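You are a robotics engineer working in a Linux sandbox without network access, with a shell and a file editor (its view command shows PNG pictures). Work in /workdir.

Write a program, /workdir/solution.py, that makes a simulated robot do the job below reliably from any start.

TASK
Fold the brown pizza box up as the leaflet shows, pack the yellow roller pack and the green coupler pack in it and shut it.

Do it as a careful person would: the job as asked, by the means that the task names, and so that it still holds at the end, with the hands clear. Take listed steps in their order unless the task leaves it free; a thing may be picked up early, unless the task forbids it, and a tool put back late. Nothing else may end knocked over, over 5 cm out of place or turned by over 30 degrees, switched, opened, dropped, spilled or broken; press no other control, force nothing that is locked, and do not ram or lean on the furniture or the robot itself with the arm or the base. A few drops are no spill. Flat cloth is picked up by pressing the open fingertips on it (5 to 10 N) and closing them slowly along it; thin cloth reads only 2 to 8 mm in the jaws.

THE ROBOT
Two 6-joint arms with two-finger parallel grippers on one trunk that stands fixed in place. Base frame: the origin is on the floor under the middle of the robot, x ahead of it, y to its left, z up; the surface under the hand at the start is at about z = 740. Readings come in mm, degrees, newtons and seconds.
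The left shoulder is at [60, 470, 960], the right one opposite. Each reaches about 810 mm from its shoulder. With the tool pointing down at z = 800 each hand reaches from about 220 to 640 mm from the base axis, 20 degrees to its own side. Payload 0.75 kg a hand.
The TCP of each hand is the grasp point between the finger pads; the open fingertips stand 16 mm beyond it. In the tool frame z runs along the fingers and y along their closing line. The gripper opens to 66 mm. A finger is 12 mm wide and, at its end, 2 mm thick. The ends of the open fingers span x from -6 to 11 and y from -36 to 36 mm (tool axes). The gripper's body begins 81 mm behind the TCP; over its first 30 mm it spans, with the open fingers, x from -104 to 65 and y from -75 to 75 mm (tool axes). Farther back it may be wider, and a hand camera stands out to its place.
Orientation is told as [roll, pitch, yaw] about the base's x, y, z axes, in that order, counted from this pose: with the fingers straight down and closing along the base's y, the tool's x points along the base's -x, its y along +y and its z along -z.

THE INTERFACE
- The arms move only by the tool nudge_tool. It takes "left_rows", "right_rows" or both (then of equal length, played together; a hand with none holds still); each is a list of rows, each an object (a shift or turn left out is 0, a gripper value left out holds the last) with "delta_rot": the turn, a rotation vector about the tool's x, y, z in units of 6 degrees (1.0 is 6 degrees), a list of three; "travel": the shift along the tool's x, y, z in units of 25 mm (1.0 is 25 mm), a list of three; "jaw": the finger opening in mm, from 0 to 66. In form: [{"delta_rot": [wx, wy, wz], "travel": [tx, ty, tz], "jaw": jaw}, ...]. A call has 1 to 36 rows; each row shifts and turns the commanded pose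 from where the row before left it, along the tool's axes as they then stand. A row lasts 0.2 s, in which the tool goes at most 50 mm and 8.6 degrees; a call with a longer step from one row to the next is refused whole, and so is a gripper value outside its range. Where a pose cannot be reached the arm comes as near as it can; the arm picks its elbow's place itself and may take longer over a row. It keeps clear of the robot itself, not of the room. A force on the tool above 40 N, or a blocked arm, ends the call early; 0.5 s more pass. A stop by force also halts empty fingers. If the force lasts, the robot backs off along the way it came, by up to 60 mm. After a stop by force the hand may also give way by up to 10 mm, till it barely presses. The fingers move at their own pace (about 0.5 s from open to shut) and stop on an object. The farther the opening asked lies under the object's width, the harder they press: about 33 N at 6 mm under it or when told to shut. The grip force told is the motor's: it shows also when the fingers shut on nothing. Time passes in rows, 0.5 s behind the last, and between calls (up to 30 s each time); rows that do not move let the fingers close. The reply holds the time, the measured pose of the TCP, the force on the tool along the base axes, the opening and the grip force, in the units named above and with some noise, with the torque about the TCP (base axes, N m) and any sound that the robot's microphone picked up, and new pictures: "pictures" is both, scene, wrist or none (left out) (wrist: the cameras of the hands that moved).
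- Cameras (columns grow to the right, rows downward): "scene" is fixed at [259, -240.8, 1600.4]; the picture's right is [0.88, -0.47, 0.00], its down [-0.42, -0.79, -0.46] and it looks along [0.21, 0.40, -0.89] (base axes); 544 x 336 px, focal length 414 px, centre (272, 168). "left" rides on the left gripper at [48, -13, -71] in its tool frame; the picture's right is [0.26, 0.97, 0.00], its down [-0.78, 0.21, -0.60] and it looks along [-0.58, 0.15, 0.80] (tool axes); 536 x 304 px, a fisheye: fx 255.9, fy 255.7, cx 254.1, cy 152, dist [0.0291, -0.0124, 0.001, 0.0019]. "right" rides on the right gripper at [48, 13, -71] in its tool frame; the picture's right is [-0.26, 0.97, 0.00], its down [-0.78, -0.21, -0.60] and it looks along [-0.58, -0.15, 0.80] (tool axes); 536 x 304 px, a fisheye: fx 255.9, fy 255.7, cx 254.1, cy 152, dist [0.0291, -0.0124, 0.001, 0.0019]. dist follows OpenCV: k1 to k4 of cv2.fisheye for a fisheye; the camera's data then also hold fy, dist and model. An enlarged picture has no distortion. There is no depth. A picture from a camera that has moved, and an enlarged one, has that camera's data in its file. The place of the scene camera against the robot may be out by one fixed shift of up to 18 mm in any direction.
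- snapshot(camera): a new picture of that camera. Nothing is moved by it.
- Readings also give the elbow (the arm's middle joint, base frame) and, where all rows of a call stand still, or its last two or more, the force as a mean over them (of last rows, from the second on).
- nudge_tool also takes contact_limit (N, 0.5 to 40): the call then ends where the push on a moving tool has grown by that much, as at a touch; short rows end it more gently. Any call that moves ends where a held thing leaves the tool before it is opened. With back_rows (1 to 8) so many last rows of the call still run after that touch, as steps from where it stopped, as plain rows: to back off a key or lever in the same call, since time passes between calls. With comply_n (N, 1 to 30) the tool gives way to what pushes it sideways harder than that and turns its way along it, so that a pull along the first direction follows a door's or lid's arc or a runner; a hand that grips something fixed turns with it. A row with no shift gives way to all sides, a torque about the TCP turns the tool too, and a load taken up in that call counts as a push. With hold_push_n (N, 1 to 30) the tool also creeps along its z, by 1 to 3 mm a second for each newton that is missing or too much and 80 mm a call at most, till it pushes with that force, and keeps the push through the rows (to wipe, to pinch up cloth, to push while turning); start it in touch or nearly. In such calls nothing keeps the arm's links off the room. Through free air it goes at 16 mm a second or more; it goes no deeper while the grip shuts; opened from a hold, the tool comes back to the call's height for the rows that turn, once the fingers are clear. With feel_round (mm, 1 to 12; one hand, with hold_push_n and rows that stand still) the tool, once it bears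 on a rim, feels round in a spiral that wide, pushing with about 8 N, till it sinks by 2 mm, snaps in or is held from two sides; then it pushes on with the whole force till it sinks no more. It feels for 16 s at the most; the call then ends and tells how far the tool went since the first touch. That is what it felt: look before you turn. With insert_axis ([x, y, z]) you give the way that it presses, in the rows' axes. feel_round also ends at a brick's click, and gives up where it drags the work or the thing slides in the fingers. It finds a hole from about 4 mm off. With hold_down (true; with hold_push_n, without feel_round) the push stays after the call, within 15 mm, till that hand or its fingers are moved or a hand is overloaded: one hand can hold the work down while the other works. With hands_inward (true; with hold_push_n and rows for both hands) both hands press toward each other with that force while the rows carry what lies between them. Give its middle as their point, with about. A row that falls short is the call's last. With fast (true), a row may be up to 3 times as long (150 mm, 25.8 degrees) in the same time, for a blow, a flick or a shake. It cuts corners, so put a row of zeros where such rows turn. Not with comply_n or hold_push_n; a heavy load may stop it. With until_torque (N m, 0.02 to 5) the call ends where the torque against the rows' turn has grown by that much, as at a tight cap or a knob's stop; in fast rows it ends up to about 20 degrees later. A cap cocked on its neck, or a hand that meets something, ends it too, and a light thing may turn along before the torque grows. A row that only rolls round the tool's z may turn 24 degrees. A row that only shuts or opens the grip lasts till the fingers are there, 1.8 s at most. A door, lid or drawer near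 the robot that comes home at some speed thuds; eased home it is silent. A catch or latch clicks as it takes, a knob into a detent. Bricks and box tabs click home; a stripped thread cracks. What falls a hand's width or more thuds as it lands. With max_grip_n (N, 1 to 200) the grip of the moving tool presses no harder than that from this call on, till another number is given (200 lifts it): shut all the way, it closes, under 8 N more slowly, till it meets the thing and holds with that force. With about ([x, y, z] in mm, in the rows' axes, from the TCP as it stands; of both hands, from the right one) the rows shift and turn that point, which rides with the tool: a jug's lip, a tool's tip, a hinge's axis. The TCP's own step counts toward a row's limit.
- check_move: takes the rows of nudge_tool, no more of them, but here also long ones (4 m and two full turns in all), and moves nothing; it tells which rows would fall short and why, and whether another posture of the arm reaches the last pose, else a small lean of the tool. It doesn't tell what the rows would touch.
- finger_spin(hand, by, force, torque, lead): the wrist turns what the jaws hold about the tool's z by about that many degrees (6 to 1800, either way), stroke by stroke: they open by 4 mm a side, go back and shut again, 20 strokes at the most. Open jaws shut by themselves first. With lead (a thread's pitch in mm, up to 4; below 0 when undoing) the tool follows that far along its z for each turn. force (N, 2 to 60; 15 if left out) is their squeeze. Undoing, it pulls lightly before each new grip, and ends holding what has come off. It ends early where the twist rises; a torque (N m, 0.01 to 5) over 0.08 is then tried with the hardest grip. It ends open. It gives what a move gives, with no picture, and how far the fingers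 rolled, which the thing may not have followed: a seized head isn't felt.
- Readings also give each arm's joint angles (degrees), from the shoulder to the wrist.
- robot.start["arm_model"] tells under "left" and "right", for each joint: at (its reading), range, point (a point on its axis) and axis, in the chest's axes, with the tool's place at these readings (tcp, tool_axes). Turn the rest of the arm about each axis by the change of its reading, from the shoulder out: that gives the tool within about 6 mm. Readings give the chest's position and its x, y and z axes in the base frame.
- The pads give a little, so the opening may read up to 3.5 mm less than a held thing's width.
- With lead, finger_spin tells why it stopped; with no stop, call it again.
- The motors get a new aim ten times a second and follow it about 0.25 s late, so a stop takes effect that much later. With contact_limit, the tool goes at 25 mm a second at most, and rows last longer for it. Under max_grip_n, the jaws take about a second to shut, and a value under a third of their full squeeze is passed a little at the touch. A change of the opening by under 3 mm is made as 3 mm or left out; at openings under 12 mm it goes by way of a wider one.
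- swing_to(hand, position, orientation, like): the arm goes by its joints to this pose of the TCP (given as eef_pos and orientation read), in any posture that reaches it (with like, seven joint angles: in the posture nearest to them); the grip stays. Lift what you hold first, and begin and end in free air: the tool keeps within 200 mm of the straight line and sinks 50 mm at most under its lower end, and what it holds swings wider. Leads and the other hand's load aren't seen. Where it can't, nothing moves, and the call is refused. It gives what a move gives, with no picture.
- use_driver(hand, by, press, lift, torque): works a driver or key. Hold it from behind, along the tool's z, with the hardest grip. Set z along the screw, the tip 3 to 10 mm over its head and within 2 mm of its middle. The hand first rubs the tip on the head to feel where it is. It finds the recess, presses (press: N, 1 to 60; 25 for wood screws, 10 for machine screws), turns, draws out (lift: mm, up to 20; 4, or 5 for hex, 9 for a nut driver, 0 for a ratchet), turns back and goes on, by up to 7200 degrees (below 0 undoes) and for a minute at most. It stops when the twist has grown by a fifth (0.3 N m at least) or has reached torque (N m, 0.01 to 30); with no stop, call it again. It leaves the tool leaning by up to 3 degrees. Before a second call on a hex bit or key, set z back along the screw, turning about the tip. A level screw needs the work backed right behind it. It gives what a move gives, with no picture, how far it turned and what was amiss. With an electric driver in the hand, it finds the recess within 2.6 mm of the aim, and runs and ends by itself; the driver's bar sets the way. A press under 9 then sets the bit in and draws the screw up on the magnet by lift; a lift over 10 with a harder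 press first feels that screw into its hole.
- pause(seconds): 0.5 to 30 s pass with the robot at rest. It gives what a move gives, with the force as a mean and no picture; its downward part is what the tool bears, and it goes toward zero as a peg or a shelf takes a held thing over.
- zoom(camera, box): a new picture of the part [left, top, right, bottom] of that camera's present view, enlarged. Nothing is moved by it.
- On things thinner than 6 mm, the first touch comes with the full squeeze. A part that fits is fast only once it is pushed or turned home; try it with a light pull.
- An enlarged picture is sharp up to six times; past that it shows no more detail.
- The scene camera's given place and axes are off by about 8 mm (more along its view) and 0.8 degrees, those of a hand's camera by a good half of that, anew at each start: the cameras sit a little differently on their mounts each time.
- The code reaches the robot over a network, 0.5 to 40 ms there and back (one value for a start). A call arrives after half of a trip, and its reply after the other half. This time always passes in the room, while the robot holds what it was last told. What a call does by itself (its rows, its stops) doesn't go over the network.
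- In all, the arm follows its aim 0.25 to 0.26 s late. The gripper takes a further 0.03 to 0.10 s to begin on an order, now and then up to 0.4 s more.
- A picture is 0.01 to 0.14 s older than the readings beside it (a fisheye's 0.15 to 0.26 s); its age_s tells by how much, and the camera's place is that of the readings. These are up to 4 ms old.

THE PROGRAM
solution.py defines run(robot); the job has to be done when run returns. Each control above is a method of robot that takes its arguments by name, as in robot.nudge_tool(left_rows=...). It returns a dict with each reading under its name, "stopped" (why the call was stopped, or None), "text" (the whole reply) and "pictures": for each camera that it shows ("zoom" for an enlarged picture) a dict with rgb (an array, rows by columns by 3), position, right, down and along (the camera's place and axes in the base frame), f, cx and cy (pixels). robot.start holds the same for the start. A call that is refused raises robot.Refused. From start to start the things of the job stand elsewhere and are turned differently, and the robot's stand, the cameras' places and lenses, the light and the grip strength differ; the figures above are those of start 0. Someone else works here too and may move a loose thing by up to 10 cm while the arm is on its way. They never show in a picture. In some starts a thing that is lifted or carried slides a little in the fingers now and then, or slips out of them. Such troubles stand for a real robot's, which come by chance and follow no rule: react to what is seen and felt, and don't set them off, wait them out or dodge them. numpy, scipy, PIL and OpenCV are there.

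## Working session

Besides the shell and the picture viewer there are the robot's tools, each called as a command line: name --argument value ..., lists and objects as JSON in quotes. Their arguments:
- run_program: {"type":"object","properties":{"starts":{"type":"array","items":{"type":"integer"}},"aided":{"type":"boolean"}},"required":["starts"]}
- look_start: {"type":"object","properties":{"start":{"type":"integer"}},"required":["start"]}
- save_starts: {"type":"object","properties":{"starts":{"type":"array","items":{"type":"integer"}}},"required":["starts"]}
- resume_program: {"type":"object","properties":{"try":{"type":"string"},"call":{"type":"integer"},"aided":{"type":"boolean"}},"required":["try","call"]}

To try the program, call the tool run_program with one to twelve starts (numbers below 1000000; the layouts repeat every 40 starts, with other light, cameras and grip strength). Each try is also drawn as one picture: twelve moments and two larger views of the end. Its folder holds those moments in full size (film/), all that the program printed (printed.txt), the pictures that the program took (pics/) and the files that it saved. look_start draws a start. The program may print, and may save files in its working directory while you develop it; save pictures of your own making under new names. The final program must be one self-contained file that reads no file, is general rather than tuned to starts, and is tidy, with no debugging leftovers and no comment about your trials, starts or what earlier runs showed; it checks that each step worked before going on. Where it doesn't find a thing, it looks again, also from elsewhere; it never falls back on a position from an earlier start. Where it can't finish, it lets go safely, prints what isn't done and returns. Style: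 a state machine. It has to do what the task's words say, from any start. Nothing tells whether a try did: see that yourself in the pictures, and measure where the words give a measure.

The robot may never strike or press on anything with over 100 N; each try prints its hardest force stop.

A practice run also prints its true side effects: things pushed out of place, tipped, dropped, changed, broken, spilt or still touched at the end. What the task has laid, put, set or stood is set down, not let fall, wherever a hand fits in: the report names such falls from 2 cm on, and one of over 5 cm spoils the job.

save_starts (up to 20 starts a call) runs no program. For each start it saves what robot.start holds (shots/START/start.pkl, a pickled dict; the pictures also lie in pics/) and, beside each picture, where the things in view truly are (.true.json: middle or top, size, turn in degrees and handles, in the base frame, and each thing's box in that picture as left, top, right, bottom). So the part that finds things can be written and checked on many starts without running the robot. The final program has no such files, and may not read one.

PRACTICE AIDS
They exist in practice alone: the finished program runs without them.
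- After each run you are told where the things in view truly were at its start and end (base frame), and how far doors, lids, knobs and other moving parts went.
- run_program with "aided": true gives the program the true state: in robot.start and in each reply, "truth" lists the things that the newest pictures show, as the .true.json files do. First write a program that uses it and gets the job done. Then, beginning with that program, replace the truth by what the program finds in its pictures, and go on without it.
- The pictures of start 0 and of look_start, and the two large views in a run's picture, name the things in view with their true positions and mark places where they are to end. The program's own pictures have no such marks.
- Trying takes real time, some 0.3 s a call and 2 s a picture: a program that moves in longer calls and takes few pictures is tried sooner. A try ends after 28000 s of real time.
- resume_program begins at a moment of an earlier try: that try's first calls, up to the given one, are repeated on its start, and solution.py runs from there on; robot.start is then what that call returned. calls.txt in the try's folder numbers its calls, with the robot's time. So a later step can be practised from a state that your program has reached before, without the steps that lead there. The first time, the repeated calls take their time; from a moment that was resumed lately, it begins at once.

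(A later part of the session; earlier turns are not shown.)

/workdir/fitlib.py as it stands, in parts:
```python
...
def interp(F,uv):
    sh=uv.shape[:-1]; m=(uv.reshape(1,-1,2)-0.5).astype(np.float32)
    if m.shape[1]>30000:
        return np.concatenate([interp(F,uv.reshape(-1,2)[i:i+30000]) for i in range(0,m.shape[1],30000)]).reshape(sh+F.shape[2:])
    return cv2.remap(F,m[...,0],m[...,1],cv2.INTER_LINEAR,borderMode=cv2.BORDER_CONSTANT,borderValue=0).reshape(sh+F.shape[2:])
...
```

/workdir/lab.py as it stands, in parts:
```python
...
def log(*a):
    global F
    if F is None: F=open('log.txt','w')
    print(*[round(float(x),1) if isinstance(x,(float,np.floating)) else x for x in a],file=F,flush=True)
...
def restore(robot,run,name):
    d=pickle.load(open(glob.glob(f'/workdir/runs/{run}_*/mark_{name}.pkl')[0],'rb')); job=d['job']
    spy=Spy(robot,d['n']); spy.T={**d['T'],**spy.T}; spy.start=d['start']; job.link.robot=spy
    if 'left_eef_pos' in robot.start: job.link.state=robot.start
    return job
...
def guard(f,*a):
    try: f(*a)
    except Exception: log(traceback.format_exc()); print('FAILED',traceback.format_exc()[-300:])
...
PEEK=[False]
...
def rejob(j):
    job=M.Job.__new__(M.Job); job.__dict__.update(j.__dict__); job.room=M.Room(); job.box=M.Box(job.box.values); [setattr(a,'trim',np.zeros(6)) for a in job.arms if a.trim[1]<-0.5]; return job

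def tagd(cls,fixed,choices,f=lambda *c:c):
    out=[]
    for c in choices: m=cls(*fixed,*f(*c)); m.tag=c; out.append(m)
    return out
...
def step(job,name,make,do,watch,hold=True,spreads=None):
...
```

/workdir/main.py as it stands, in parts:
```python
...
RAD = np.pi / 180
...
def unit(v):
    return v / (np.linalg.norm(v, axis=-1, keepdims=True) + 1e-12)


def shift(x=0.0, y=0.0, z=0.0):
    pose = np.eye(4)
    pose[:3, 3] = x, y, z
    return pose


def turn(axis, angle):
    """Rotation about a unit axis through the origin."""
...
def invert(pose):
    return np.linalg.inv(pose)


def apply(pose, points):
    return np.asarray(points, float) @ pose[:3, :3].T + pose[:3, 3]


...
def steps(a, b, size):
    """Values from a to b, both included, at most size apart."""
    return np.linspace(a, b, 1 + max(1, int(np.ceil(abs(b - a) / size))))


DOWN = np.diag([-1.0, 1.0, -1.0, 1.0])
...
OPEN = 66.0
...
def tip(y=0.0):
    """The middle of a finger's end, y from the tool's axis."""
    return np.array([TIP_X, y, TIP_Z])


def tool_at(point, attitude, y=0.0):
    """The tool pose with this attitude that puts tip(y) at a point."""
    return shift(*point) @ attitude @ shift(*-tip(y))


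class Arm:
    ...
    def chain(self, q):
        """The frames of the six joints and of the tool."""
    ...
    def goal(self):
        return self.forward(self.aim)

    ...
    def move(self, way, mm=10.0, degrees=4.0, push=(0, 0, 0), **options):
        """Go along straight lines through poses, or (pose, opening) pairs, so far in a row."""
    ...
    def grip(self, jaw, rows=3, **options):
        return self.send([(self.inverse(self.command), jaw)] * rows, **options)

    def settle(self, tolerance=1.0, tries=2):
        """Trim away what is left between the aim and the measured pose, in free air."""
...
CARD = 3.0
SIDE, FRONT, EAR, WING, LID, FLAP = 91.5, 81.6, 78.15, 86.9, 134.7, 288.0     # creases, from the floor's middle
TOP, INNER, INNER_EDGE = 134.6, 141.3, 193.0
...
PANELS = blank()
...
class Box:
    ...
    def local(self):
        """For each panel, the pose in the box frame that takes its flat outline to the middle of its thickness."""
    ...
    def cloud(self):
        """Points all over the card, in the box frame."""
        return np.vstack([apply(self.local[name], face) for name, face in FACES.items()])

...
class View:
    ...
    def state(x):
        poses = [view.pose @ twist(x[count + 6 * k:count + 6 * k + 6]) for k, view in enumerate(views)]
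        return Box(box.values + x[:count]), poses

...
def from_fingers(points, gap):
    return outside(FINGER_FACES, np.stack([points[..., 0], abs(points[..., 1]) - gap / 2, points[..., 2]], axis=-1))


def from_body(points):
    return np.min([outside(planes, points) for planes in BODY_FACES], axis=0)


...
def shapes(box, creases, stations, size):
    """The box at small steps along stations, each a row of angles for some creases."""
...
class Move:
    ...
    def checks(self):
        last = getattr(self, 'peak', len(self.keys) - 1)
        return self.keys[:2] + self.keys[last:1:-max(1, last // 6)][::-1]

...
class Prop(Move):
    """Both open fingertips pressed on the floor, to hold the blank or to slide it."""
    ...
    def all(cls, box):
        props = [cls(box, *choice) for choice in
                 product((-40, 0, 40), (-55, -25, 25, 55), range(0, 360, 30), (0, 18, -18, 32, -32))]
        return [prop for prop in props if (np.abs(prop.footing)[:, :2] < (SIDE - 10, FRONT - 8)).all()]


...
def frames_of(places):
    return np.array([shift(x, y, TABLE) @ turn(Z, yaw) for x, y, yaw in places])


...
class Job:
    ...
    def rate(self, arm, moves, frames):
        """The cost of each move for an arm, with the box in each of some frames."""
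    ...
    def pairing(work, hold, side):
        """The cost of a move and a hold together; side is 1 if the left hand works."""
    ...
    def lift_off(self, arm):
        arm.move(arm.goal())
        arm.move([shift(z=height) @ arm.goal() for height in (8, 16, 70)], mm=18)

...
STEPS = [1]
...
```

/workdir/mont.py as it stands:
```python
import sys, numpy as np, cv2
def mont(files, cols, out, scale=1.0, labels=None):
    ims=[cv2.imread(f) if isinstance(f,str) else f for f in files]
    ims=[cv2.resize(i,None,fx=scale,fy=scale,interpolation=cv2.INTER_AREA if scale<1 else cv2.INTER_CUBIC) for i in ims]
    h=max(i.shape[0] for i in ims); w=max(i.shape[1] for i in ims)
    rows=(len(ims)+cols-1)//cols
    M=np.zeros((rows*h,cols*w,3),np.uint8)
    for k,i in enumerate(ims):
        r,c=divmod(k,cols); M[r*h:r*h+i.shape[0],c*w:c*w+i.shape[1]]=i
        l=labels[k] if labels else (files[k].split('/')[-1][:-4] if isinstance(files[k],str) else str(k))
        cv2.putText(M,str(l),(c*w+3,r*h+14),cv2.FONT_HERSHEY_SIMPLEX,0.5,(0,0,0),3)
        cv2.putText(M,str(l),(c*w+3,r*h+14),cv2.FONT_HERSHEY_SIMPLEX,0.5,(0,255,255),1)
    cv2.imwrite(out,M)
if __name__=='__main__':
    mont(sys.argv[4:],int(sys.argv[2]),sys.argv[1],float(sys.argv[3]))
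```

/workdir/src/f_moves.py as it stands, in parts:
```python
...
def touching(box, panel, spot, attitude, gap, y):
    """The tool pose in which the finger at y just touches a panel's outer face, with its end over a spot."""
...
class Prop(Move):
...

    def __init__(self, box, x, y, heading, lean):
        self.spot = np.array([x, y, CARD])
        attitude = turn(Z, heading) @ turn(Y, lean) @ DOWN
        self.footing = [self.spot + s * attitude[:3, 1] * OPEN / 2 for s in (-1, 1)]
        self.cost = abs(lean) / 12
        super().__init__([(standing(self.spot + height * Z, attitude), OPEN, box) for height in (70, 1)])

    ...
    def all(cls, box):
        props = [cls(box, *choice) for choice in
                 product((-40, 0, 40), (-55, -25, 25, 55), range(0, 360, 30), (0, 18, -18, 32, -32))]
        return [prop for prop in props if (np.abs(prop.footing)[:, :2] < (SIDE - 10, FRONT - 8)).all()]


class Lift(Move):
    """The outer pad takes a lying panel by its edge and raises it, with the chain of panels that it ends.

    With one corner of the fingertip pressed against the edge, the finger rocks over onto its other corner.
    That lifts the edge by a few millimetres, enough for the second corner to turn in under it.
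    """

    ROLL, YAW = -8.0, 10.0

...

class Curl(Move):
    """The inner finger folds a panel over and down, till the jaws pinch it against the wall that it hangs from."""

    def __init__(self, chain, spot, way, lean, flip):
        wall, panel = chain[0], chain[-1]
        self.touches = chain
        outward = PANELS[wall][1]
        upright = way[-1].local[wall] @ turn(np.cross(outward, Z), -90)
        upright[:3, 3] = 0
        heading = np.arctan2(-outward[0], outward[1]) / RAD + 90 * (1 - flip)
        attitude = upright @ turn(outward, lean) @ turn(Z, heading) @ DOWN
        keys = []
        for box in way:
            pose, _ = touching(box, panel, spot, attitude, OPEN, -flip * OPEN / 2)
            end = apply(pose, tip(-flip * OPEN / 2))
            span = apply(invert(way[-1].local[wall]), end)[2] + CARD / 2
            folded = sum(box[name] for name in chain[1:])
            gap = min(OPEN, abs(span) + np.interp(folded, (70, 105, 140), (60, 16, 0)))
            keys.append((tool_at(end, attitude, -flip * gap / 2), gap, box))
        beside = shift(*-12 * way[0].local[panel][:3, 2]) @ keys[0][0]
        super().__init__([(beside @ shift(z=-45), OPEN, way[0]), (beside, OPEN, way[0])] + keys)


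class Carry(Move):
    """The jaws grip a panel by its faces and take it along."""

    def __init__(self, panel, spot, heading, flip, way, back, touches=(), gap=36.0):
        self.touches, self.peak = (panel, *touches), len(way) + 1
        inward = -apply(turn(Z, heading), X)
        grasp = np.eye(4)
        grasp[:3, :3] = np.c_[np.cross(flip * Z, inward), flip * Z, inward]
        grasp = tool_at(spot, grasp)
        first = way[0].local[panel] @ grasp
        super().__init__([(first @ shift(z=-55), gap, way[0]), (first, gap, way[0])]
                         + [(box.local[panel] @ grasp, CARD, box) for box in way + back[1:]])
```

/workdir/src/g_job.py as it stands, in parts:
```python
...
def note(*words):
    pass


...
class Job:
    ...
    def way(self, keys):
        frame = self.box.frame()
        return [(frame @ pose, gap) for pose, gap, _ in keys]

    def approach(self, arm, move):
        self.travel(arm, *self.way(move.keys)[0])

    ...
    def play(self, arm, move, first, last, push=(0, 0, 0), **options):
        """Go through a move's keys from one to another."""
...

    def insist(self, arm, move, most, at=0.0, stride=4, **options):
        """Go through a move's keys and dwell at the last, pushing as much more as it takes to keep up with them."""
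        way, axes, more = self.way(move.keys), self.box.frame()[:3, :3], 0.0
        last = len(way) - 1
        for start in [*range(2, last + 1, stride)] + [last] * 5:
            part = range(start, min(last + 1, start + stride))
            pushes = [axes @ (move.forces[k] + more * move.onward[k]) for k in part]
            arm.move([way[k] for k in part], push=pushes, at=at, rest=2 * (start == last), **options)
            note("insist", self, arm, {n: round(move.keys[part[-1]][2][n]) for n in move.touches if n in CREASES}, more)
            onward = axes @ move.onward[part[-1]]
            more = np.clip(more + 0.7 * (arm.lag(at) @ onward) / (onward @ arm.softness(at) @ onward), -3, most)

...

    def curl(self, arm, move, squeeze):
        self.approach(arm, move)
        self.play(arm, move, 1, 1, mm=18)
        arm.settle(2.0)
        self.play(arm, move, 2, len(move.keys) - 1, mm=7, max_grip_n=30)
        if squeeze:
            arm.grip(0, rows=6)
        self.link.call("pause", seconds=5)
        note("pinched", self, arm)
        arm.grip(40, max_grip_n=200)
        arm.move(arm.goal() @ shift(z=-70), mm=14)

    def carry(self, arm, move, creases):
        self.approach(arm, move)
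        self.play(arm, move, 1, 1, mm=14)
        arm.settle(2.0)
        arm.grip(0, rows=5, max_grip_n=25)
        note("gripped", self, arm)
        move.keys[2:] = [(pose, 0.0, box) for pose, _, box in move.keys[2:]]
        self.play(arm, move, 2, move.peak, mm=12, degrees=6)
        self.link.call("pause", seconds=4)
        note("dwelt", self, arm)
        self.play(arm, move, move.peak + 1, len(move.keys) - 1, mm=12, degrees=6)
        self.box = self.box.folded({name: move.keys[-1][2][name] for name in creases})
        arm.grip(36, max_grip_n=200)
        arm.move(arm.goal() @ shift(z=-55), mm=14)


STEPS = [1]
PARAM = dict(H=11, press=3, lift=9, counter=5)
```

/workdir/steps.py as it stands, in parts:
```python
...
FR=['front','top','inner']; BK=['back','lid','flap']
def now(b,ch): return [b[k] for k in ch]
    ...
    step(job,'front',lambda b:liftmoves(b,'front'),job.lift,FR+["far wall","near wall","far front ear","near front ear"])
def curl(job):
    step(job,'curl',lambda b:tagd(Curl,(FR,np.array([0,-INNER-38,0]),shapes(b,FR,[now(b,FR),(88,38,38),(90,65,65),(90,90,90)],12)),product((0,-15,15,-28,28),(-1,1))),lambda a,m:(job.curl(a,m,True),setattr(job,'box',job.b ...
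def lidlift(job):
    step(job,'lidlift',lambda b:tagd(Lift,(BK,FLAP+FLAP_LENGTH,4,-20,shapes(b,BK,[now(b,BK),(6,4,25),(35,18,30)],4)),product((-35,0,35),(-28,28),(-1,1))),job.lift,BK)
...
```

resume_program --try "038_start6" --call 306 --aided true

```text
start 6: the program ran to its end; ended at 597 s after 77 calls; force stops 0; side effects: none; picture: runs/039_start6/film.png
truly, at the start (base frame, mm): brown pizza box middle [380.0, 126.0, 741.0], turned -5.0 degrees; yellow roller pack middle [556.0, -203.0, 757.0], turned 99.0 degrees; brown pizza box inside top [381.0, 128.0, 743.0], turned -5.0 degrees; green coupler pack middle [447.0, -221.0, 757.0], turned 99.0 degrees; brown pizza box back wall middle [390.0, 234.0, 741.0], turned to -0.0 degrees (shut 90.0, open 0.0); brown pizza box left back ear middle [272.0, 244.0, 741.0], turned to 0.0 degrees (shut 90.0, open 0.0); brown pizza box left side middle [263.0, 136.0, 741.0], turned to -0.0 degrees (shut 90.0, open 0.0); brown pizza box right back ear middle [507.0, 224.0, 741.0], turned to 0.0 degrees (shut 90.0, open 0.0); brown pizza box right side middle [498.0, 117.0, 741.0], turned to 0.0 degrees (shut 90.0, open 0.0); brown pizza box lid middle [398.0, 337.0, 741.0], turned to 0.0 degrees (shut 90.0, open 0.0); brown pizza box front wall middle [371.0, 19.0, 741.0], turned to -0.0 degrees (shut 90.0, open 0.0); brown pizza box left lid wing middle [291.0, 349.0, 741.0], turned to 0.0 degrees (shut 90.0, open 0.0); brown pizza box left front ear middle [254.0, 29.0, 741.0], turned to -0.0 degrees (shut 90.0, open 0.0); brown pizza box right lid wing middle [506.0, 331.0, 741.0], turned to 0.0 degrees (shut 90.0, open 0.0); brown pizza box wall top middle [369.0, -11.0, 741.0],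 turned to -0.0 degrees (shut 90.0, open 0.0); brown pizza box right front ear middle [489.0, 9.0, 741.0], turned to -0.0 degrees (shut 90.0, open 0.0)
truly, at the end (base frame, mm): brown pizza box middle [343.0, 67.0, 742.0], turned -4.0 degrees; yellow roller pack middle [556.0, -203.0, 757.0], turned 99.0 degrees; brown pizza box inside top [343.0, 69.0, 743.0], turned -4.0 degrees; green coupler pack middle [447.0, -221.0, 757.0], turned 99.0 degrees; brown pizza box lid flap middle [365.0, 376.0, 742.0], turned to 0.0 degrees (shut 90.0, open 0.0); brown pizza box left lid wing middle [251.0, 289.0, 742.0], turned to 0.0 degrees (shut 90.0, open 0.0)
truly, parts that move: brown pizza box back wall turns from 90 (shut) to 0 (open) degrees: -0 at the start, -0 to 0.4 on the way, 0 at the end; brown pizza box left back ear turns from 90 (shut) to 0 (open) degrees: 0 at the start, -69.5 to 147.3 on the way, 84.8 at the end; brown pizza box left side turns from 90 (shut) to 0 (open) degrees: -0 at the start, -0 to 158.2 on the way, 85.6 at the end; brown pizza box right back ear turns from 90 (shut) to 0 (open) degrees: 0 at the start, -72.4 to 148.1 on the way, 85.4 at the end; brown pizza box right side turns from 90 (shut) to 0 (open) degrees: 0 at the start, 0 to 159.3 on the way, 87.4 at the end; brown pizza box lid turns from 90 (shut) to 0 (open) degrees: 0 at the start, -0.1 to 0 on the way, -0 at the end; brown pizza box front wall turns from 90 (shut) to 0 (open) degrees: -0 at the start, -0 to 90.5 on the way, 50.6 at the end; brown pizza box left lid wing turns from 90 (shut) to 0 (open) degrees: 0 at the start, 0 to 0 on the way, 0 at the end
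FAILED lan(make(job.box),M.Prop.all(job.box) if hold else [],patience=10*k)
                        ~~~~~~~~^^^^^^^^^^^^^^^^^^^^^^^^^^^^^^^^^^^^^^^^^^^^^^^^^^^^^^^^^^^^^^^^^
  File "/workdir/main.py", line 1217, in plan
    raise Failure("the hands cannot reach it")
main.Failure: the hands cannot reach it
```

```bash
cd /workdir && cat $(ls -d runs/* | tail -1)/log.txt | cut -c1-170 | tail -60
```

```text
== near back ear t 482.9
plan 31.0 [340.8  65.1  -5.1] left (15, -1) crowd 0.0 hold [  0. -25.] 18.0
313 look [340.9  65.3  -5.1] err [-0.1 -2.5 -0.8] fit 140  | FW=91 FFE=84 FBE=85 NW=92 NFE=82 NBE=-36
  316 play e [1 0 2] g 62 F 5 [-14, 92] | NBE=-36 NW=92
  319 gripped e [ 0  1 -1] g 2 F 4 | NBE=-15 NW=91
  321 play e [ 1 -2 -1] g 2 F 13 [148, 88] | NBE=147 NW=85
  323 dwelt e [ 1 -2 -1] g 2 F 12 | NBE=147 NW=85
  325 play e [0 1 2] g 2 F 4 [95, 95] | NBE=94 NW=90
332 look [340.8  64.9  -5.1] err [-0.2 -3.1 -1.1] fit 154 NW=89±0.6 NBE=113±23.3 | FW=91 FFE=84 FBE=85 NW=90 NFE=81 NBE=85
MARK near_back_ear 332 t 532.5
== front t 532.5
plan 28.2 [340.8  64.9  -5.1] right (15, -28, -1, 0.4) crowd 0.0 hold [ 0. 25.] 18.0
340 look [340.8  64.9  -5.1] err [-0.2 -2.9 -0.8] fit 134  | FW=91 FFE=84 FBE=85 NW=90 NFE=81 NBE=85
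  346 down e [2 2 3] g 66 F 16 | front=0.0 top=-0.0 inner=-0.0 FW=91 NW=90 FFE=84 NFE=81
  348 edge e [ 5 -1  2] g 66 F 31 | front=0.0 top=-0.0 inner=-0.0 FW=91 NW=90 FFE=84 NFE=81
  350 rock e [7 0 3] g 66 F 34 | front=2.3 top=0.7 inner=0.4 FW=91 NW=90 FFE=84 NFE=81
  352 yaw e [9 0 3] g 66 F 31 | front=2.2 top=0.8 inner=0.5 FW=91 NW=90 FFE=84 NFE=81
  354 up e [ 7 -1 -4] g 66 F 12 | front=3.0 top=1.1 inner=0.7 FW=91 NW=90 FFE=84 NFE=81
  356 insist e [6 1 1] g 66 F 13 [10, 9, 8] 0.0 | front=13 top=6.8 inner=5.9 FW=91 NW=90 FFE=84 NFE=81
  358 insist e [ 4 -1 -1] g 50 F 8 [22, 14, 12] -0.5 | front=25 top=11 inner=10 FW=90 NW=89 FFE=84 NFE=82
  360 insist e [3 0 1] g 32 F 10 [42, 17, 13] -0.0 | front=48 top=9 inner=8.2 FW=88 NW=86 FFE=85 NFE=84
  362 insist e [ 3  0 -1] g 29 F 12 [65, 17, 13] -0.3 | front=73 top=7.9 inner=7.0 FW=87 NW=86 FFE=88 NFE=87
  364 insist e [ 3 -2 -2] g 30 F 16 [89, 17, 13] -0.4 | front=90 top=15 inner=12 FW=87 NW=86 FFE=90 NFE=90
  366 insist e [ 3 -2 -4] g 30 F 14 [95, 17, 13] 0.4 | front=90 top=26 inner=13 FW=87 NW=86 FFE=90 NFE=91
  368 insist e [ 3 -1 -3] g 30 F 16 [95, 17, 13] 1.0 | front=90 top=28 inner=13 FW=87 NW=86 FFE=90 NFE=91
  370 insist e [ 3 -1 -3] g 30 F 15 [95, 17, 13] 0.9 | front=90 top=28 inner=13 FW=87 NW=86 FFE=90 NFE=91
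  372 insist e [ 3 -1 -3] g 30 F 10 [95, 17, 13] 0.8 | front=90 top=28 inner=13 FW=87 NW=86 FFE=90 NFE=91
  374 insist e [ 3 -1 -3] g 30 F 8 [95, 17, 13] 0.6 | front=90 top=28 inner=13 FW=87 NW=86 FFE=90 NFE=91
  376 insist e [ 3  0 -3] g 30 F 8 [95, 17, 13] 0.4 | front=90 top=28 inner=13 FW=87 NW=86 FFE=90 NFE=91
383 look [342.8  64.5  -4.6] err [-0.2 -2.5 -0.6] fit 160 front=52±0.6 top=11±11.2 inner=5±12.4 FW=85±0.2 FFE=102±26.0 NW=83±0.2 NFE=109±12.4 | front=51 top=13 FW=87 FFE=
MARK front 383 t 596.6
== curl t 596.6
plan inf
Traceback (most recent call last):
  File "/workdir/lab.py", line 59, in guard
    try: f(*a)
         ~^^^^
  File "solution.py", line 9, in body
    curl(job)
    ~~~~^^^^^
  File "/workdir/steps.py", line 15, in curl
    step(job,'curl',lambda b:tagd(Curl,(FR,np.array([0,-INNER-38,0]),shapes(b,FR,[now(b,FR),(88,38,38),(90,65,65),(90,90,90)],12)),product((0,-15,15,-28,28),(-1,1))),lamb
    ~~~~^^^^^^^^^^^^^^^^^^^^^^^^^^^^^^^^^^^^^^^^^^^^^^^^^^^^^^^^^^^^^^^^^^^^^^^^^^^^^^^^^^^^^^^^^^^^^^^^^^^^^^^^^^^^^^^^^^^^^^^^^^^^^^^^^^^^^^^^^^^^^^^^^^^^^^^^^^^^^^^^^^
  File "/workdir/lab.py", line 92, in step
    place,arm,work,prop=job.plan(make(job.box),M.Prop.all(job.box) if hold else [],patience=10*k)
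                        ~~~~~~~~^^^^^^^^^^^^^^^^^^^^^^^^^^^^^^^^^^^^^^^^^^^^^^^^^^^^^^^^^^^^^^^^^
  File "/workdir/main.py", line 1217, in plan
    raise Failure("the hands cannot reach it")
main.Failure: the hands cannot reach it
```

```bash
cd /workdir && cat > t11.py <<'E'
from steps import *
import pickle,glob
d=pickle.load(open(glob.glob('/workdir/runs/039_*/mark_front.pkl')[0],'rb')); job=rejob(d['job']); b=job.box
ms=tagd(Curl,(FR,np.array([0,-INNER-38,0]),shapes(b,FR,[now(b,FR),(88,38,38),(90,65,65),(90,90,90)],12)),product((0,-15,15,-28,28),(-1,1)))
fr=frames_of([b.values[:3]]); props=Prop.all(b)
for m in ms:
    print(m.tag,m.crowding,[job.rate(a,[m],fr)[0,0] for a in job.arms], sum(np.isfinite(job.pairing(m,p,-1)) and np.isfinite(p.crowding) for p in props))
for p,g,s in ms[0].keys: print(np.round(now(s,FR)),apply(p,tip(33*g/66)),round(g))
E
python3 t11.py
```

```text
(0, -1) 0.0 [np.float64(inf), np.float64(0.0)] 0
(0, 1) 0.0 [np.float64(inf), np.float64(0.0)] 0
(-15, -1) 13.85045325604058 [np.float64(inf), np.float64(16.531365411842216)] 0
(-15, 1) 5.469008255130504 [np.float64(inf), np.float64(5.840953244648148)] 0
(15, -1) 4.386633694322391 [np.float64(inf), np.float64(4.386633694322391)] 0
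(15, 1) 13.252562137577272 [np.float64(inf), np.float64(13.252562137577272)] 0
(-28, -1) inf [np.float64(inf), np.float64(inf)] 0
(-28, 1) inf [np.float64(inf), np.float64(inf)] 0
(28, -1) inf [np.float64(inf), np.float64(inf)] 0
(28, 1) inf [np.float64(inf), np.float64(inf)] 0
[51. 13.  1.] [   0.  -162.2  115. ] 66
[51. 13.  1.] [   0.  -162.2   70. ] 66
[51. 13.  1.] [   0.  -151.3   75.1] 66
[55. 16.  5.] [   0.  -137.5   84.6] 66
[59. 19. 10.] [   0.  -122.2   90.9] 66
[63. 22. 14.] [   0.  -107.7   94. ] 66
[67. 24. 18.] [  0.  -93.2  94.3] 66
[71. 27. 22.] [  0.  -80.6  92.5] 62
[76. 30. 26.] [  0.  -70.   89.6] 66
[80. 33. 30.] [  0.  -60.1  85.2] 66
[84. 35. 34.] [  0.  -51.3  79.5] 66
[88. 38. 38.] [  0.  -43.7  72.8] 66
[88. 43. 43.] [  0.  -41.   65.1] 66
[89. 49. 49.] [  0.  -39.8  56.3] 66
[89. 54. 54.] [  0.  -40.3  48.4] 57
[90. 60. 60.] [  0.  -42.2  40.9] 50
[90. 65. 65.] [  0.  -45.5  34.1] 42
[90. 70. 70.] [  0.  -49.7  28.6] 33
[90. 75. 75.] [  0.  -54.8  24.1] 28
[90. 80. 80.] [  0.  -60.6  20.5] 23
[90. 85. 85.] [  0.  -66.8  17.9] 16
[90. 90. 90.] [  0.  -73.4  16.5] 10
```

```bash
cd /workdir && cat >> t11.py <<'E'
m=ms[0]; out=[]
for p in props:
    pose,gap,box=p.keys[-1]
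    a=apply(invert(pose),m.points); c=apply(invert(pose),np.vstack([s.cloud[np.isin(FACE_OWNER,m.touches)][::3] for _,_,s in m.checks[2:]]))
    out.append((min(from_body(a).min(),from_fingers(a,gap).min()),min(from_body(c).min(),from_fingers(c,gap).min()),p.crowding,*p.spot[:2],p.cost*12,np.arctan2(pose[1,1],pose[0,1])/RAD,*pose[:2,2]))
out=np.array(out); print(out[np.argsort(-out[:,0])][:12]); o=out[np.isfinite(out[:,2])]; print(o[np.argsort(-o[:,0])][:8])
E
python3 t11.py | tail -20
```

```text
[[  53.9   69.7    inf   40.    55.    32.   180.    -0.    -0.5]
 [  53.9   69.7    inf    0.    55.    32.   180.    -0.    -0.5]
 [  53.9   69.7    inf  -40.    55.    32.   180.    -0.    -0.5]
 [  50.    47.6    inf   40.    55.    32.   150.    -0.3   -0.5]
 [  48.7   47.6    inf  -40.    55.    32.  -150.     0.3   -0.5]
 [  37.7   48.1    inf  -40.    55.    32.   150.    -0.3   -0.5]
 [  37.3   48.1    inf   40.    55.    32.  -150.     0.3   -0.5]
 [  36.6   47.9    inf    0.    55.    32.  -150.     0.3   -0.5]
 [  33.7   38.5    inf  -40.    55.    18.  -150.     0.2   -0.3]
 [  33.    47.9    inf    0.    55.    32.   150.    -0.3   -0.5]
 [  32.5   45.1    inf   40.    55.    18.   180.    -0.    -0.3]
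 [  32.5   45.1    inf    0.    55.    18.   180.    -0.    -0.3]]
[[   7.4    8.8   17.2    0.    25.    32.   120.    -0.5   -0.3]
 [   7.4   21.3   18.9    0.    25.    18.   150.    -0.2   -0.3]
 [   6.4   18.4   19.6    0.    55.     0.   180.     0.     0. ]
 [   4.    33.3    6.1    0.    25.    18.   180.    -0.    -0.3]
 [   3.2    8.8   16.     0.    25.    32.  -120.     0.5   -0.3]
 [   2.9    1.2    0.     0.    25.    18.  -120.     0.3   -0.2]
 [   1.3    1.2    0.     0.    25.    18.   120.    -0.3   -0.2]
 [  -7.2    5.6    0.     0.   -25.    32.   180.    -0.    -0.5]]
```

```bash
cd /workdir && python3 - <<'E'
s=open('src/f_moves.py').read()
old=s[s.index("        props = [cls(box, *choice) for choice in"):s.index("class Lift")]
new='''        choices = product((-40, 0, 40), (-55, -25, 25, 55, 85), range(0, 360, 30), (0, 18, -18, 32, -32))
        props = [cls(box, *choice) for choice in choices]
        reach = LID - 8 if abs(box["back"]) < 2 else FRONT - 8
        return [prop for prop in props if min(y for _, y, _ in prop.footing) < FRONT - 8
                and all(abs(x) < SIDE - 10 and 8 - FRONT < y < reach for x, y, _ in prop.footing)]


'''
open('src/f_moves.py','w').write(s.replace(old,new))
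E
cat > solution.py <<'E'
import sys; sys.path.insert(0,'/workdir')
from steps import *
def run(robot): guard(body,robot)
def body(robot):
    job=rejob(restore(robot,'039','front')); PEEK[0]=True
    STEPS[0]=20
    curl(job)
E
python3 -c "import steps"
```

```text
(no output)
```

resume_program --try "039_start6" --call 383 --aided true

```text
start 6: the program ran to its end; ended at 656 s after 60 calls; force stops 0; side effects: none; picture: runs/040_start6/film.png
truly, at the start (base frame, mm): brown pizza box middle [380.0, 126.0, 741.0], turned -5.0 degrees; yellow roller pack middle [556.0, -203.0, 757.0], turned 99.0 degrees; brown pizza box inside top [381.0, 128.0, 743.0], turned -5.0 degrees; green coupler pack middle [447.0, -221.0, 757.0], turned 99.0 degrees; brown pizza box back wall middle [390.0, 234.0, 741.0], turned to -0.0 degrees (shut 90.0, open 0.0); brown pizza box left back ear middle [272.0, 244.0, 741.0], turned to 0.0 degrees (shut 90.0, open 0.0); brown pizza box left side middle [263.0, 136.0, 741.0], turned to -0.0 degrees (shut 90.0, open 0.0); brown pizza box right back ear middle [507.0, 224.0, 741.0], turned to 0.0 degrees (shut 90.0, open 0.0); brown pizza box right side middle [498.0, 117.0, 741.0], turned to 0.0 degrees (shut 90.0, open 0.0); brown pizza box lid middle [398.0, 337.0, 741.0], turned to 0.0 degrees (shut 90.0, open 0.0); brown pizza box front wall middle [371.0, 19.0, 741.0], turned to -0.0 degrees (shut 90.0, open 0.0); brown pizza box left lid wing middle [291.0, 349.0, 741.0], turned to 0.0 degrees (shut 90.0, open 0.0); brown pizza box left front ear middle [254.0, 29.0, 741.0], turned to -0.0 degrees (shut 90.0, open 0.0); brown pizza box right lid wing middle [506.0, 331.0, 741.0], turned to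 0.0 degrees (shut 90.0, open 0.0); brown pizza box wall top middle [369.0, -11.0, 741.0], turned to -0.0 degrees (shut 90.0, open 0.0); brown pizza box right front ear middle [489.0, 9.0, 741.0], turned to -0.0 degrees (shut 90.0, open 0.0)
truly, at the end (base frame, mm): brown pizza box middle [343.0, 67.0, 742.0], turned -4.0 degrees; yellow roller pack middle [556.0, -203.0, 757.0], turned 99.0 degrees; green coupler pack middle [447.0, -221.0, 757.0], turned 99.0 degrees; brown pizza box lid flap middle [364.0, 376.0, 742.0], turned to 0.0 degrees (shut 90.0, open 0.0); brown pizza box left lid wing middle [250.0, 289.0, 742.0], turned to 0.0 degrees (shut 90.0, open 0.0)
truly, parts that move: brown pizza box back wall turns from 90 (shut) to 0 (open) degrees: -0 at the start, -0 to -0 on the way, -0 at the end; brown pizza box left back ear turns from 90 (shut) to 0 (open) degrees: 0 at the start, -36.5 to 147.3 on the way, 84.8 at the end; brown pizza box left side turns from 90 (shut) to 0 (open) degrees: -0 at the start, -0 to 91.5 on the way, 90.3 at the end; brown pizza box right back ear turns from 90 (shut) to 0 (open) degrees: 0 at the start, 0 to 85.4 on the way, 85.3 at the end; brown pizza box right side turns from 90 (shut) to 0 (open) degrees: 0 at the start, 0 to 91 on the way, 90.3 at the end; brown pizza box lid turns from 90 (shut) to 0 (open) degrees: 0 at the start, 0 to 0.1 on the way, 0 at the end; brown pizza box front wall turns from 90 (shut) to 0 (open) degrees: -0 at the start, -0 to 90.7 on the way, 52 at the end; brown pizza box left lid wing turns from 90 (shut) to 0 (open) degrees: 0 at the start, 0 to 0 on the way, 0 at the end
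```

```bash
cd /workdir && cat $(ls -d runs/* | tail -1)/log.txt | cut -c1-170 | tail -60
```

```text
== curl t 596.6
plan 5.3 [342.8  64.5  -4.6] right (0, -1) crowd 0.0 hold [-40.  85.] 18.0
389 look [344.3  65.3  -4.3] err [ 1.3 -2.1 -0.2] fit 71  | front=51 top=13 FW=87 FFE=85 FBE=85 NW=86 NFE=84 NBE=85
  392 play e [-1  2  2] g 66 F 4 [51, 13, 1] | front=51 top=13 inner=1.4 FFE=85 NFE=84
  395 play e [-1 -1 -1] g 66 F 8 [51, 13, 1] | front=51 top=13 inner=1.4 FFE=85 NFE=84
  397 play e [ 0 -1 -1] g 66 F 10 [55, 16, 5] | front=57 top=13 inner=1.4 FFE=86 NFE=85
  399 play e [ 0 -2 -1] g 66 F 10 [59, 19, 10] | front=65 top=14 inner=1.5 FFE=87 NFE=86
  401 play e [ 1 -2  0] g 65 F 11 [63, 22, 14] | front=72 top=15 inner=2.0 FFE=88 NFE=87
  403 play e [ 1 -1  1] g 65 F 12 [67, 24, 18] | front=79 top=16 inner=2.9 FFE=88 NFE=88
  405 play e [ 1 -1  0] g 62 F 13 [71, 27, 22] | front=84 top=18 inner=4.3 FFE=89 NFE=89
  407 play e [ 2 -2  0] g 66 F 12 [76, 30, 26] | front=90 top=19 inner=4.5 FFE=90 NFE=90
  409 play e [ 2 -3  0] g 65 F 15 [80, 33, 30] | front=90 top=27 inner=9 FFE=90 NFE=91
  411 play e [ 3 -4  0] g 65 F 17 [84, 35, 34] | front=91 top=41 inner=12 FFE=93 NFE=93
  413 play e [ 4 -4  0] g 65 F 17 [88, 38, 38] | front=91 top=56 inner=12 FFE=95 NFE=94
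  415 play e [ 4 -3  1] g 65 F 15 [88, 43, 43] | front=91 top=67 inner=12 FFE=95 NFE=96
  417 play e [ 5 -2  2] g 65 F 15 [89, 49, 49] | front=91 top=78 inner=13 FFE=96 NFE=96
  419 play e [5 0 4] g 56 F 17 [89, 54, 54] | front=91 top=83 inner=15 FFE=96 NFE=96
  421 play e [5 1 6] g 50 F 13 [90, 60, 60] | front=91 top=95 inner=12 FFE=94 NFE=94
  423 play e [5 2 6] g 42 F 12 [90, 65, 65] | front=89 top=98 inner=20 FFE=90 NFE=90
  425 play e [5 1 7] g 34 F 11 [90, 70, 70] | front=90 top=98 inner=32 FFE=90 NFE=90
  427 play e [6 0 9] g 25 F 7 [90, 75, 75] | front=90 top=98 inner=48 FFE=90 NFE=90
  429 play e [ 5  3 12] g 25 F 13 [90, 80, 80] | front=90 top=98 inner=48 FFE=90 NFE=90
  431 play e [ 5  3 15] g 18 F 9 [90, 85, 85] | front=90 top=98 inner=60 FFE=90 NFE=90
  433 play e [ 5  5 16] g 17 F 12 [90, 90, 90] | front=89 top=97 inner=62 FFE=90 NFE=90
  436 pinched e [ 5  5 16] g 17 F 7 | front=89 top=97 inner=63 FFE=90 NFE=90
443 look [343.2  64.7  -4.4] err [ 0.2 -2.3 -0.4] fit 117 front=76±1.5 top=129±22.4 inner=160±17.2 FFE=104±18.8 NFE=89±29.0 | front=52 top=57 inner=36 FW=90 FFE=88 FBE=85
MARK curl 443 t 656.3
```

```bash
cd /workdir && python3 mont.py view/m.png 2 1 runs/040_start6/pk417.png runs/040_start6/pk425.png runs/040_start6/pk436.png runs/040_start6/ov443_0.png
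```

```text
(no output)
```

View /workdir/view/m.png

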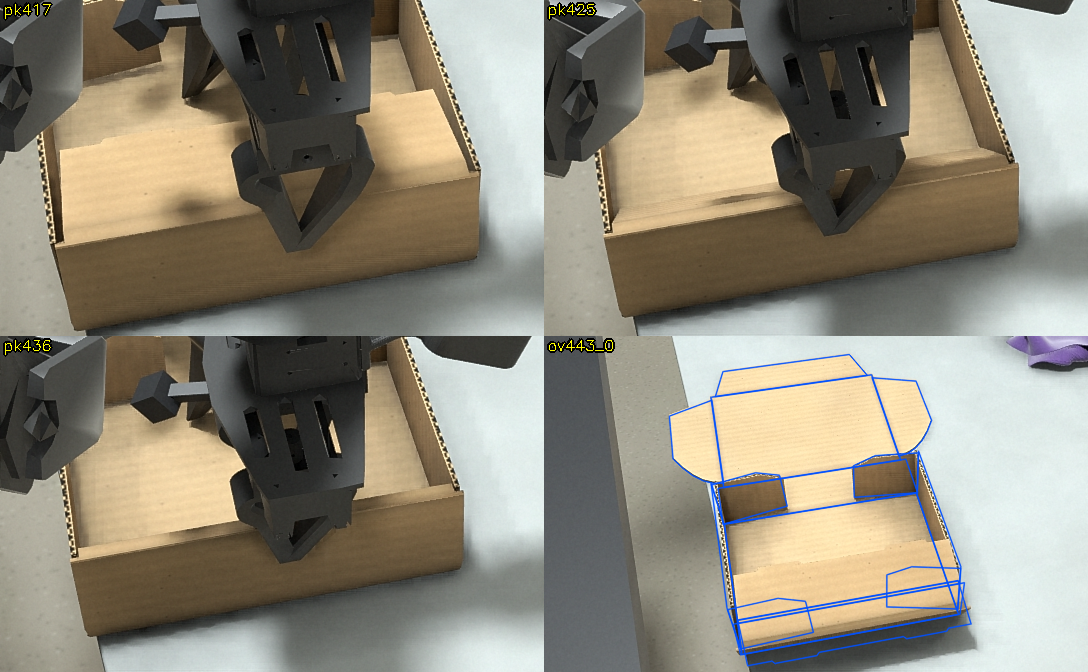

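```bash
cd /workdir && python3 - <<'E'
s=open('src/f_moves.py').read()
old=s[s.index("class Curl"):s.index("class Carry")]
new='''class Curl(Move):
    """The inner finger folds a panel over and down, till the jaws stand astride it and the wall that it hangs from."""

    def __init__(self, chain, along, depths, way, lean, flip, sink=0.0):
        wall, panel = chain[0], chain[-1]
        self.touches, self.flip = chain, flip
        self.outward = outward = PANELS[wall][1]
        axis = np.cross(outward, Z)
        upright = way[-1].local[wall] @ turn(axis, -90)
        upright[:3, 3] = 0
        heading = np.arctan2(-outward[0], outward[1]) / RAD + 90 * (1 - flip)
        attitude = upright @ turn(outward, lean) @ turn(Z, heading) @ DOWN
        keys, self.forces, self.onward = [], [0 * Z] * 2, [Z] * 2
        for box in way:
            folded = sum(box[name] for name in chain[1:])
            depth = np.interp(folded, (100, 150), depths)
            spot = (PANELS[panel][2] + depth) * outward + along * abs(axis)
            pose, _ = touching(box, panel, spot, attitude, OPEN, -flip * OPEN / 2)
            end = apply(pose, tip(-flip * OPEN / 2))
            span = apply(invert(way[-1].local[wall]), end)[2] + CARD / 2
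            gap = min(OPEN, span + np.interp(folded, (20, 80, 105, 125), (200, 30, 10, 0)))
            keys.append((tool_at(end, attitude, -flip * gap / 2), gap, box))
            normal = box.local[panel][:3, 2]
            self.onward.append(unit(normal + np.interp(folded, (90, 120), (0, 5)) * attitude[:3, 2]))
            self.forces.append(np.interp(folded, (15, 40), (2.5, 4)) * normal)
        for depth in steps(0, sink, 3)[1:] if sink else ():
            keys.append((keys[len(way) - 1][0] @ shift(z=depth), gap, box))
            self.onward.append(attitude[:3, 2])
            self.forces.append(4 * attitude[:3, 2])
        beside = shift(*-12 * way[0].local[panel][:3, 2]) @ keys[0][0]
        super().__init__([(beside @ shift(z=-45), OPEN, way[0]), (beside, OPEN, way[0])] + keys)


'''
open('src/f_moves.py','w').write(s.replace(old,new))
s=open('src/g_job.py').read()
old=s[s.index("    def curl("):s.index("    def carry(")]
new='''    def curl(self, arm, move, squeeze):
        self.approach(arm, move)
        self.play(arm, move, 1, 1, mm=18)
        arm.settle(2.0)
        self.insist(arm, move, 12, -move.flip * OPEN / 4, stride=2, dwell=2, mm=7, max_grip_n=200)
        pose, gap = self.way(move.keys)[-1]
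        for share in (0.3, 0.6, 1.0):
            closed = gap - share * (gap - 9.7)
            arm.move((pose @ shift(y=move.flip * (gap - closed) / 2), closed - 4 * share), push=-PARAM["down"] * Z, rest=1)
            note("closing", self, arm)
        arm.grip(0, rows=4)
        note("pinched", self, arm)
        arm.move(arm.goal(), rest=2)
        note("eased", self, arm)
        arm.grip(30)
        note("opened", self, arm)
        arm.move(arm.goal() @ shift(z=-80), mm=14)

'''
s=s.replace(old,new).replace("def insist(self, arm, move, most, at=0.0, stride=4, **options):","def insist(self, arm, move, most, at=0.0, stride=4, dwell=5, **options):").replace("+ [last] * 5:","+ [last] * dwell:").replace("counter=5)","counter=5, down=4)")
open('src/g_job.py','w').write(s)
s=open('steps.py').read()
old=s[s.index("def curl(job)"):s.index("def lidlift")]
new='''def curl(job):
    step(job,'curl',lambda b:tagd(Curl,(FR,0,(40,44),shapes(b,FR,[now(b,FR),(90,20,5),(90,95,12),(90,97,55)],10)),product((0,-15,15),(-1,1),(9,))),lambda a,m:(job.curl(a,m,True),setattr(job,'box',job.box.folded(dict.fromkeys(FR,90)))),FR+['far front ear','near front ear'])
'''
open('steps.py','w').write(s.replace(old,new))
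E
cat > t11.py <<'E'
from steps import *
import pickle,glob
d=pickle.load(open(glob.glob('/workdir/runs/039_*/mark_front.pkl')[0],'rb')); job=rejob(d['job']); b=job.box
m=Curl(FR,0,(40,44),shapes(b,FR,[now(b,FR),(90,20,5),(90,95,12),(90,97,55)],10),0,-1,9)
for (p,g,s),f in zip(m.keys,m.forces): print(np.round(now(s,FR)),apply(p,tip(g/2)),apply(p,tip(-g/2))[1].round(),round(g),f)
E
python3 t11.py
```

```text
[51. 13.  1.] [   0.  -161.7  117.5] -228.0 66 [0. 0. 0.]
[51. 13.  1.] [   0.  -161.7   72.5] -228.0 66 [0. 0. 0.]
[51. 13.  1.] [   0.  -150.8   77.5] -217.0 66 [0.  2.3 1. ]
[58. 15.  2.] [   0.  -134.    88.5] -200.0 66 [0.  2.5 0.7]
[66. 16.  3.] [   0.  -117.1   95.7] -183.0 66 [0.  2.7 0.2]
[74. 17.  4.] [  0.  -99.2  99.7] -165.0 66 [ 0.   2.8 -0.3]
[82. 19.  4.] [  0.  -82.5 100.6] -149.0 66 [ 0.   2.9 -0.8]
[90. 20.  5.] [  0.  -66.   98.7] -132.0 66 [ 0.   2.8 -1.3]
[90. 28.  6.] [  0.  -58.1  94.9] -124.0 66 [ 0.  3. -2.]
[90. 37.  7.] [  0.  -51.3  90. ] -117.0 66 [ 0.   2.9 -2.7]
[90. 45.  7.] [  0.  -46.1  84.9] -112.0 66 [ 0.   2.4 -3.2]
[90. 53.  8.] [  0.  -41.8  78.9] -108.0 66 [ 0.   1.9 -3.5]
[90. 62.  9.] [  0.  -38.5  72.4] -104.0 66 [ 0.   1.3 -3.8]
[90. 70. 10.] [  0.  -36.2  65.4] -102.0 66 [ 0.   0.7 -3.9]
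[90. 78. 10.] [  0.  -35.1  58.2] -101.0 66 [ 0.   0.1 -4. ]
[90. 87. 11.] [  0.  -35.1  50.9] -99.0 64 [ 0.  -0.5 -4. ]
[90. 95. 12.] [  0.  -35.7  43.5] -92.0 56 [ 0.  -1.2 -3.8]
[90. 95. 21.] [  0.  -37.2  37.1] -88.0 50 [ 0.  -1.8 -3.6]
[90. 96. 29.] [  0.  -39.7  31. ] -83.0 43 [ 0.  -2.3 -3.3]
[90. 96. 38.] [  0.  -43.2  25.2] -83.0 40 [ 0.  -2.8 -2.9]
[90. 97. 46.] [  0.  -47.6  19.9] -83.0 35 [ 0.  -3.2 -2.4]
[90. 97. 55.] [  0.  -53.   15.5] -83.0 30 [ 0.  -3.5 -1.9]
[90. 97. 55.] [  0.  -53.   12.5] -83.0 30 [ 0.  0. -4.]
[90. 97. 55.] [  0.  -53.    9.5] -83.0 30 [ 0.  0. -4.]
[90. 97. 55.] [  0.  -53.    6.5] -83.0 30 [ 0.  0. -4.]
```

resume_program --try "039_start6" --call 383 --aided true

```text
start 6: the program ran to its end; ended at 652 s after 57 calls; force stops 0; side effects: none; picture: runs/041_start6/film.png
truly, at the start (base frame, mm): brown pizza box middle [380.0, 126.0, 741.0], turned -5.0 degrees; yellow roller pack middle [556.0, -203.0, 757.0], turned 99.0 degrees; brown pizza box inside top [381.0, 128.0, 743.0], turned -5.0 degrees; green coupler pack middle [447.0, -221.0, 757.0], turned 99.0 degrees; brown pizza box back wall middle [390.0, 234.0, 741.0], turned to -0.0 degrees (shut 90.0, open 0.0); brown pizza box left back ear middle [272.0, 244.0, 741.0], turned to 0.0 degrees (shut 90.0, open 0.0); brown pizza box left side middle [263.0, 136.0, 741.0], turned to -0.0 degrees (shut 90.0, open 0.0); brown pizza box right back ear middle [507.0, 224.0, 741.0], turned to 0.0 degrees (shut 90.0, open 0.0); brown pizza box right side middle [498.0, 117.0, 741.0], turned to 0.0 degrees (shut 90.0, open 0.0); brown pizza box lid middle [398.0, 337.0, 741.0], turned to 0.0 degrees (shut 90.0, open 0.0); brown pizza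 box front wall middle [371.0, 19.0, 741.0], turned to -0.0 degrees (shut 90.0, open 0.0); brown pizza box left lid wing middle [291.0, 349.0, 741.0], turned to 0.0 degrees (shut 90.0, open 0.0); brown pizza box left front ear middle [254.0, 29.0, 741.0], turned to -0.0 degrees (shut 90.0, open 0.0); brown pizza box right lid wing middle [506.0, 331.0, 741.0], turned to 0.0 degrees (shut 90.0, open 0.0); brown pizza box wall top middle [369.0, -11.0, 741.0], turned to -0.0 degrees (shut 90.0, open 0.0); brown pizza box right front ear middle [489.0, 9.0, 741.0], turned to -0.0 degrees (shut 90.0, open 0.0)
truly, at the end (base frame, mm): brown pizza box middle [342.0, 67.0, 741.0], turned -4.0 degrees; yellow roller pack middle [556.0, -203.0, 757.0], turned 99.0 degrees; brown pizza box inside top [342.0, 69.0, 743.0], turned -4.0 degrees; green coupler pack middle [447.0, -221.0, 757.0], turned 99.0 degrees; brown pizza box lid flap middle [365.0, 376.0, 742.0], turned to 0.0 degrees (shut 90.0, open 0.0); brown pizza box left lid wing middle [251.0, 289.0, 742.0], turned to 0.0 degrees (shut 90.0, open 0.0)
truly, parts that move: brown pizza box back wall turns from 90 (shut) to 0 (open) degrees: -0 at the start, -0 to -0 on the way, -0 at the end; brown pizza box left back ear turns from 90 (shut) to 0 (open) degrees: 0 at the start, 0 to 84.8 on the way, 84.8 at the end; brown pizza box left side turns from 90 (shut) to 0 (open) degrees: -0 at the start, -0 to 90.2 on the way, 90.2 at the end; brown pizza box right back ear turns from 90 (shut) to 0 (open) degrees: 0 at the start, 0 to 85.4 on the way, 85.3 at the end; brown pizza box right side turns from 90 (shut) to 0 (open) degrees: 0 at the start, 0 to 90.2 on the way, 90.2 at the end; brown pizza box lid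 turns from 90 (shut) to 0 (open) degrees: 0 at the start, 0 to 0.1 on the way, 0 at the end; brown pizza box front wall turns from 90 (shut) to 0 (open) degrees: -0 at the start, -0 to 90.6 on the way, 89.8 at the end; brown pizza box left lid wing turns from 90 (shut) to 0 (open) degrees: 0 at the start, 0 to 0 on the way, 0 at the end
```

```bash
cd /workdir && cat $(ls -d runs/* | tail -1)/log.txt | cut -c1-170 | tail -60
```

```text
== curl t 596.6
plan 8.0 [342.8  64.5  -4.6] right (0, -1, 9) crowd 0.0 hold [-40.  85.] 18.0
390 look [343.6  65.8  -4.5] err [ 0.6 -1.6 -0.4] fit 67  | front=51 top=13 FW=87 FFE=85 FBE=85 NW=86 NFE=84 NBE=85
  393 play e [-1  1  3] g 66 F 4 [51, 13, 1] | front=51 top=13 inner=1.4 FFE=85 NFE=84
  396 insist e [0 5 1] g 66 F 10 [58, 15, 2] 0.0 | front=63 top=13 inner=1.4 FFE=86 NFE=86
  398 insist e [ 1  1 -1] g 65 F 11 [74, 17, 4] -1.6 | front=78 top=15 inner=1.9 FFE=88 NFE=88
  400 insist e [ 1  0 -2] g 65 F 14 [90, 20, 5] -2.1 | front=90 top=20 inner=5.0 FFE=90 NFE=91
  402 insist e [ 1 -2 -2] g 65 F 16 [90, 37, 7] -2.5 | front=90 top=34 inner=12 FFE=90 NFE=92
  404 insist e [ 2 -2 -3] g 65 F 17 [90, 53, 8] -2.3 | front=91 top=54 inner=13 FFE=92 NFE=94
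  406 insist e [ 3 -1 -1] g 65 F 14 [90, 70, 10] -3.0 | front=91 top=70 inner=13 FFE=93 NFE=95
  408 insist e [4 1 2] g 65 F 6 [90, 87, 11] -3.0 | front=91 top=82 inner=13 FFE=94 NFE=96
  410 insist e [ 3 -2  0] g 50 F 13 [90, 95, 21] -2.0 | front=88 top=97 inner=23 FFE=90 NFE=90
  412 insist e [ 3 -2  0] g 40 F 7 [90, 96, 38] -2.0 | front=88 top=97 inner=42 FFE=90 NFE=90
  414 insist e [ 2 -1  0] g 31 F 17 [90, 97, 55] -1.9 | front=89 top=97 inner=56 FFE=90 NFE=90
  416 insist e [ 1  1 -1] g 31 F 6 [90, 97, 55] -1.9 | front=89 top=97 inner=59 FFE=90 NFE=90
  418 insist e [ 0  0 -1] g 30 F 7 [90, 97, 55] -2.6 | front=89 top=97 inner=59 FFE=90 NFE=90
  420 insist e [ 0  0 -2] g 30 F 12 [90, 97, 55] -3.0 | front=89 top=97 inner=60 FFE=90 NFE=90
  422 insist e [ 0  1 -2] g 30 F 11 [90, 97, 55] -3.0 | front=89 top=97 inner=60 FFE=90 NFE=90
  424 closing e [ 0  1 -4] g 26 F 19 | front=89 top=94 inner=67 FFE=90 NFE=90
  426 closing e [ 0  1 -4] g 20 F 21 | front=89 top=81 inner=86 FFE=90 NFE=90
  428 closing e [-1  2 -3] g 13 F 19 | front=90 top=71 inner=104 FFE=90 NFE=90
  430 pinched e [-1  0 -3] g 8 F 15 | front=90 top=71 inner=109 FFE=90 NFE=90
  432 eased e [-1 -1 -4] g 8 F 14 | front=90 top=71 inner=109 FFE=90 NFE=90
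  434 opened e [ 1 -1 -4] g 30 F 12 | front=90 top=70 inner=109 FFE=90 NFE=90
440 look [342.3  65.9  -4.8] err [ 0.3 -1.1 -0.8] fit 168 front=88±1.7 top=93±19.8 inner=93±22.6 FFE=80±0.8 NFE=137±5.8 | front=90 top=70 inner=108 FW=90 FFE=90 FBE=85 NW
MARK curl 440 t 652.0
```

```bash
cd /workdir && python3 - <<'E'
s=open('src/f_moves.py').read()
s=s.replace('''    def __init__(self, box, x, y, heading, lean):
        self.spot = np.array([x, y, CARD])''','''    def __init__(self, box, x, y, heading, lean, z=CARD):
        self.spot = np.array([x, y, z])''')
open('src/f_moves.py','w').write(s)
E
cat >> steps.py <<'E'
def seat(job,forces=(5,10,15,20,25)):
    def make(b):
        ms=[Prop(b,0,-77,h,l,57) for h,l in product((90,270),(0,))]
        for m in ms: m.touches=FR+['far front ear','near front ear']; m.footing=(); m.tag=0
        return ms
    def do(arm,m):
        job.approach(arm,m); pose,_=job.way(m.keys)[1]; arm.move(shift(z=10)@pose,mm=20); arm.settle(); arm.move(pose,mm=4)
        for f in forces: arm.move(pose,push=-f*Z,rest=2); note('press',job,arm,f); log(job.link.state['text'].split('\n')[-3:])
        job.lift_off(arm)
    step(job,'seat',make,do,FR,hold=False)
E
cat > solution.py <<'E'
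import sys; sys.path.insert(0,'/workdir')
from steps import *
def run(robot): guard(body,robot)
def body(robot):
    job=rejob(restore(robot,'041','curl')); PEEK[0]=True
    seat(job)
    lidlift(job)
E
python3 -c "import steps"
```

```text
(no output)
```

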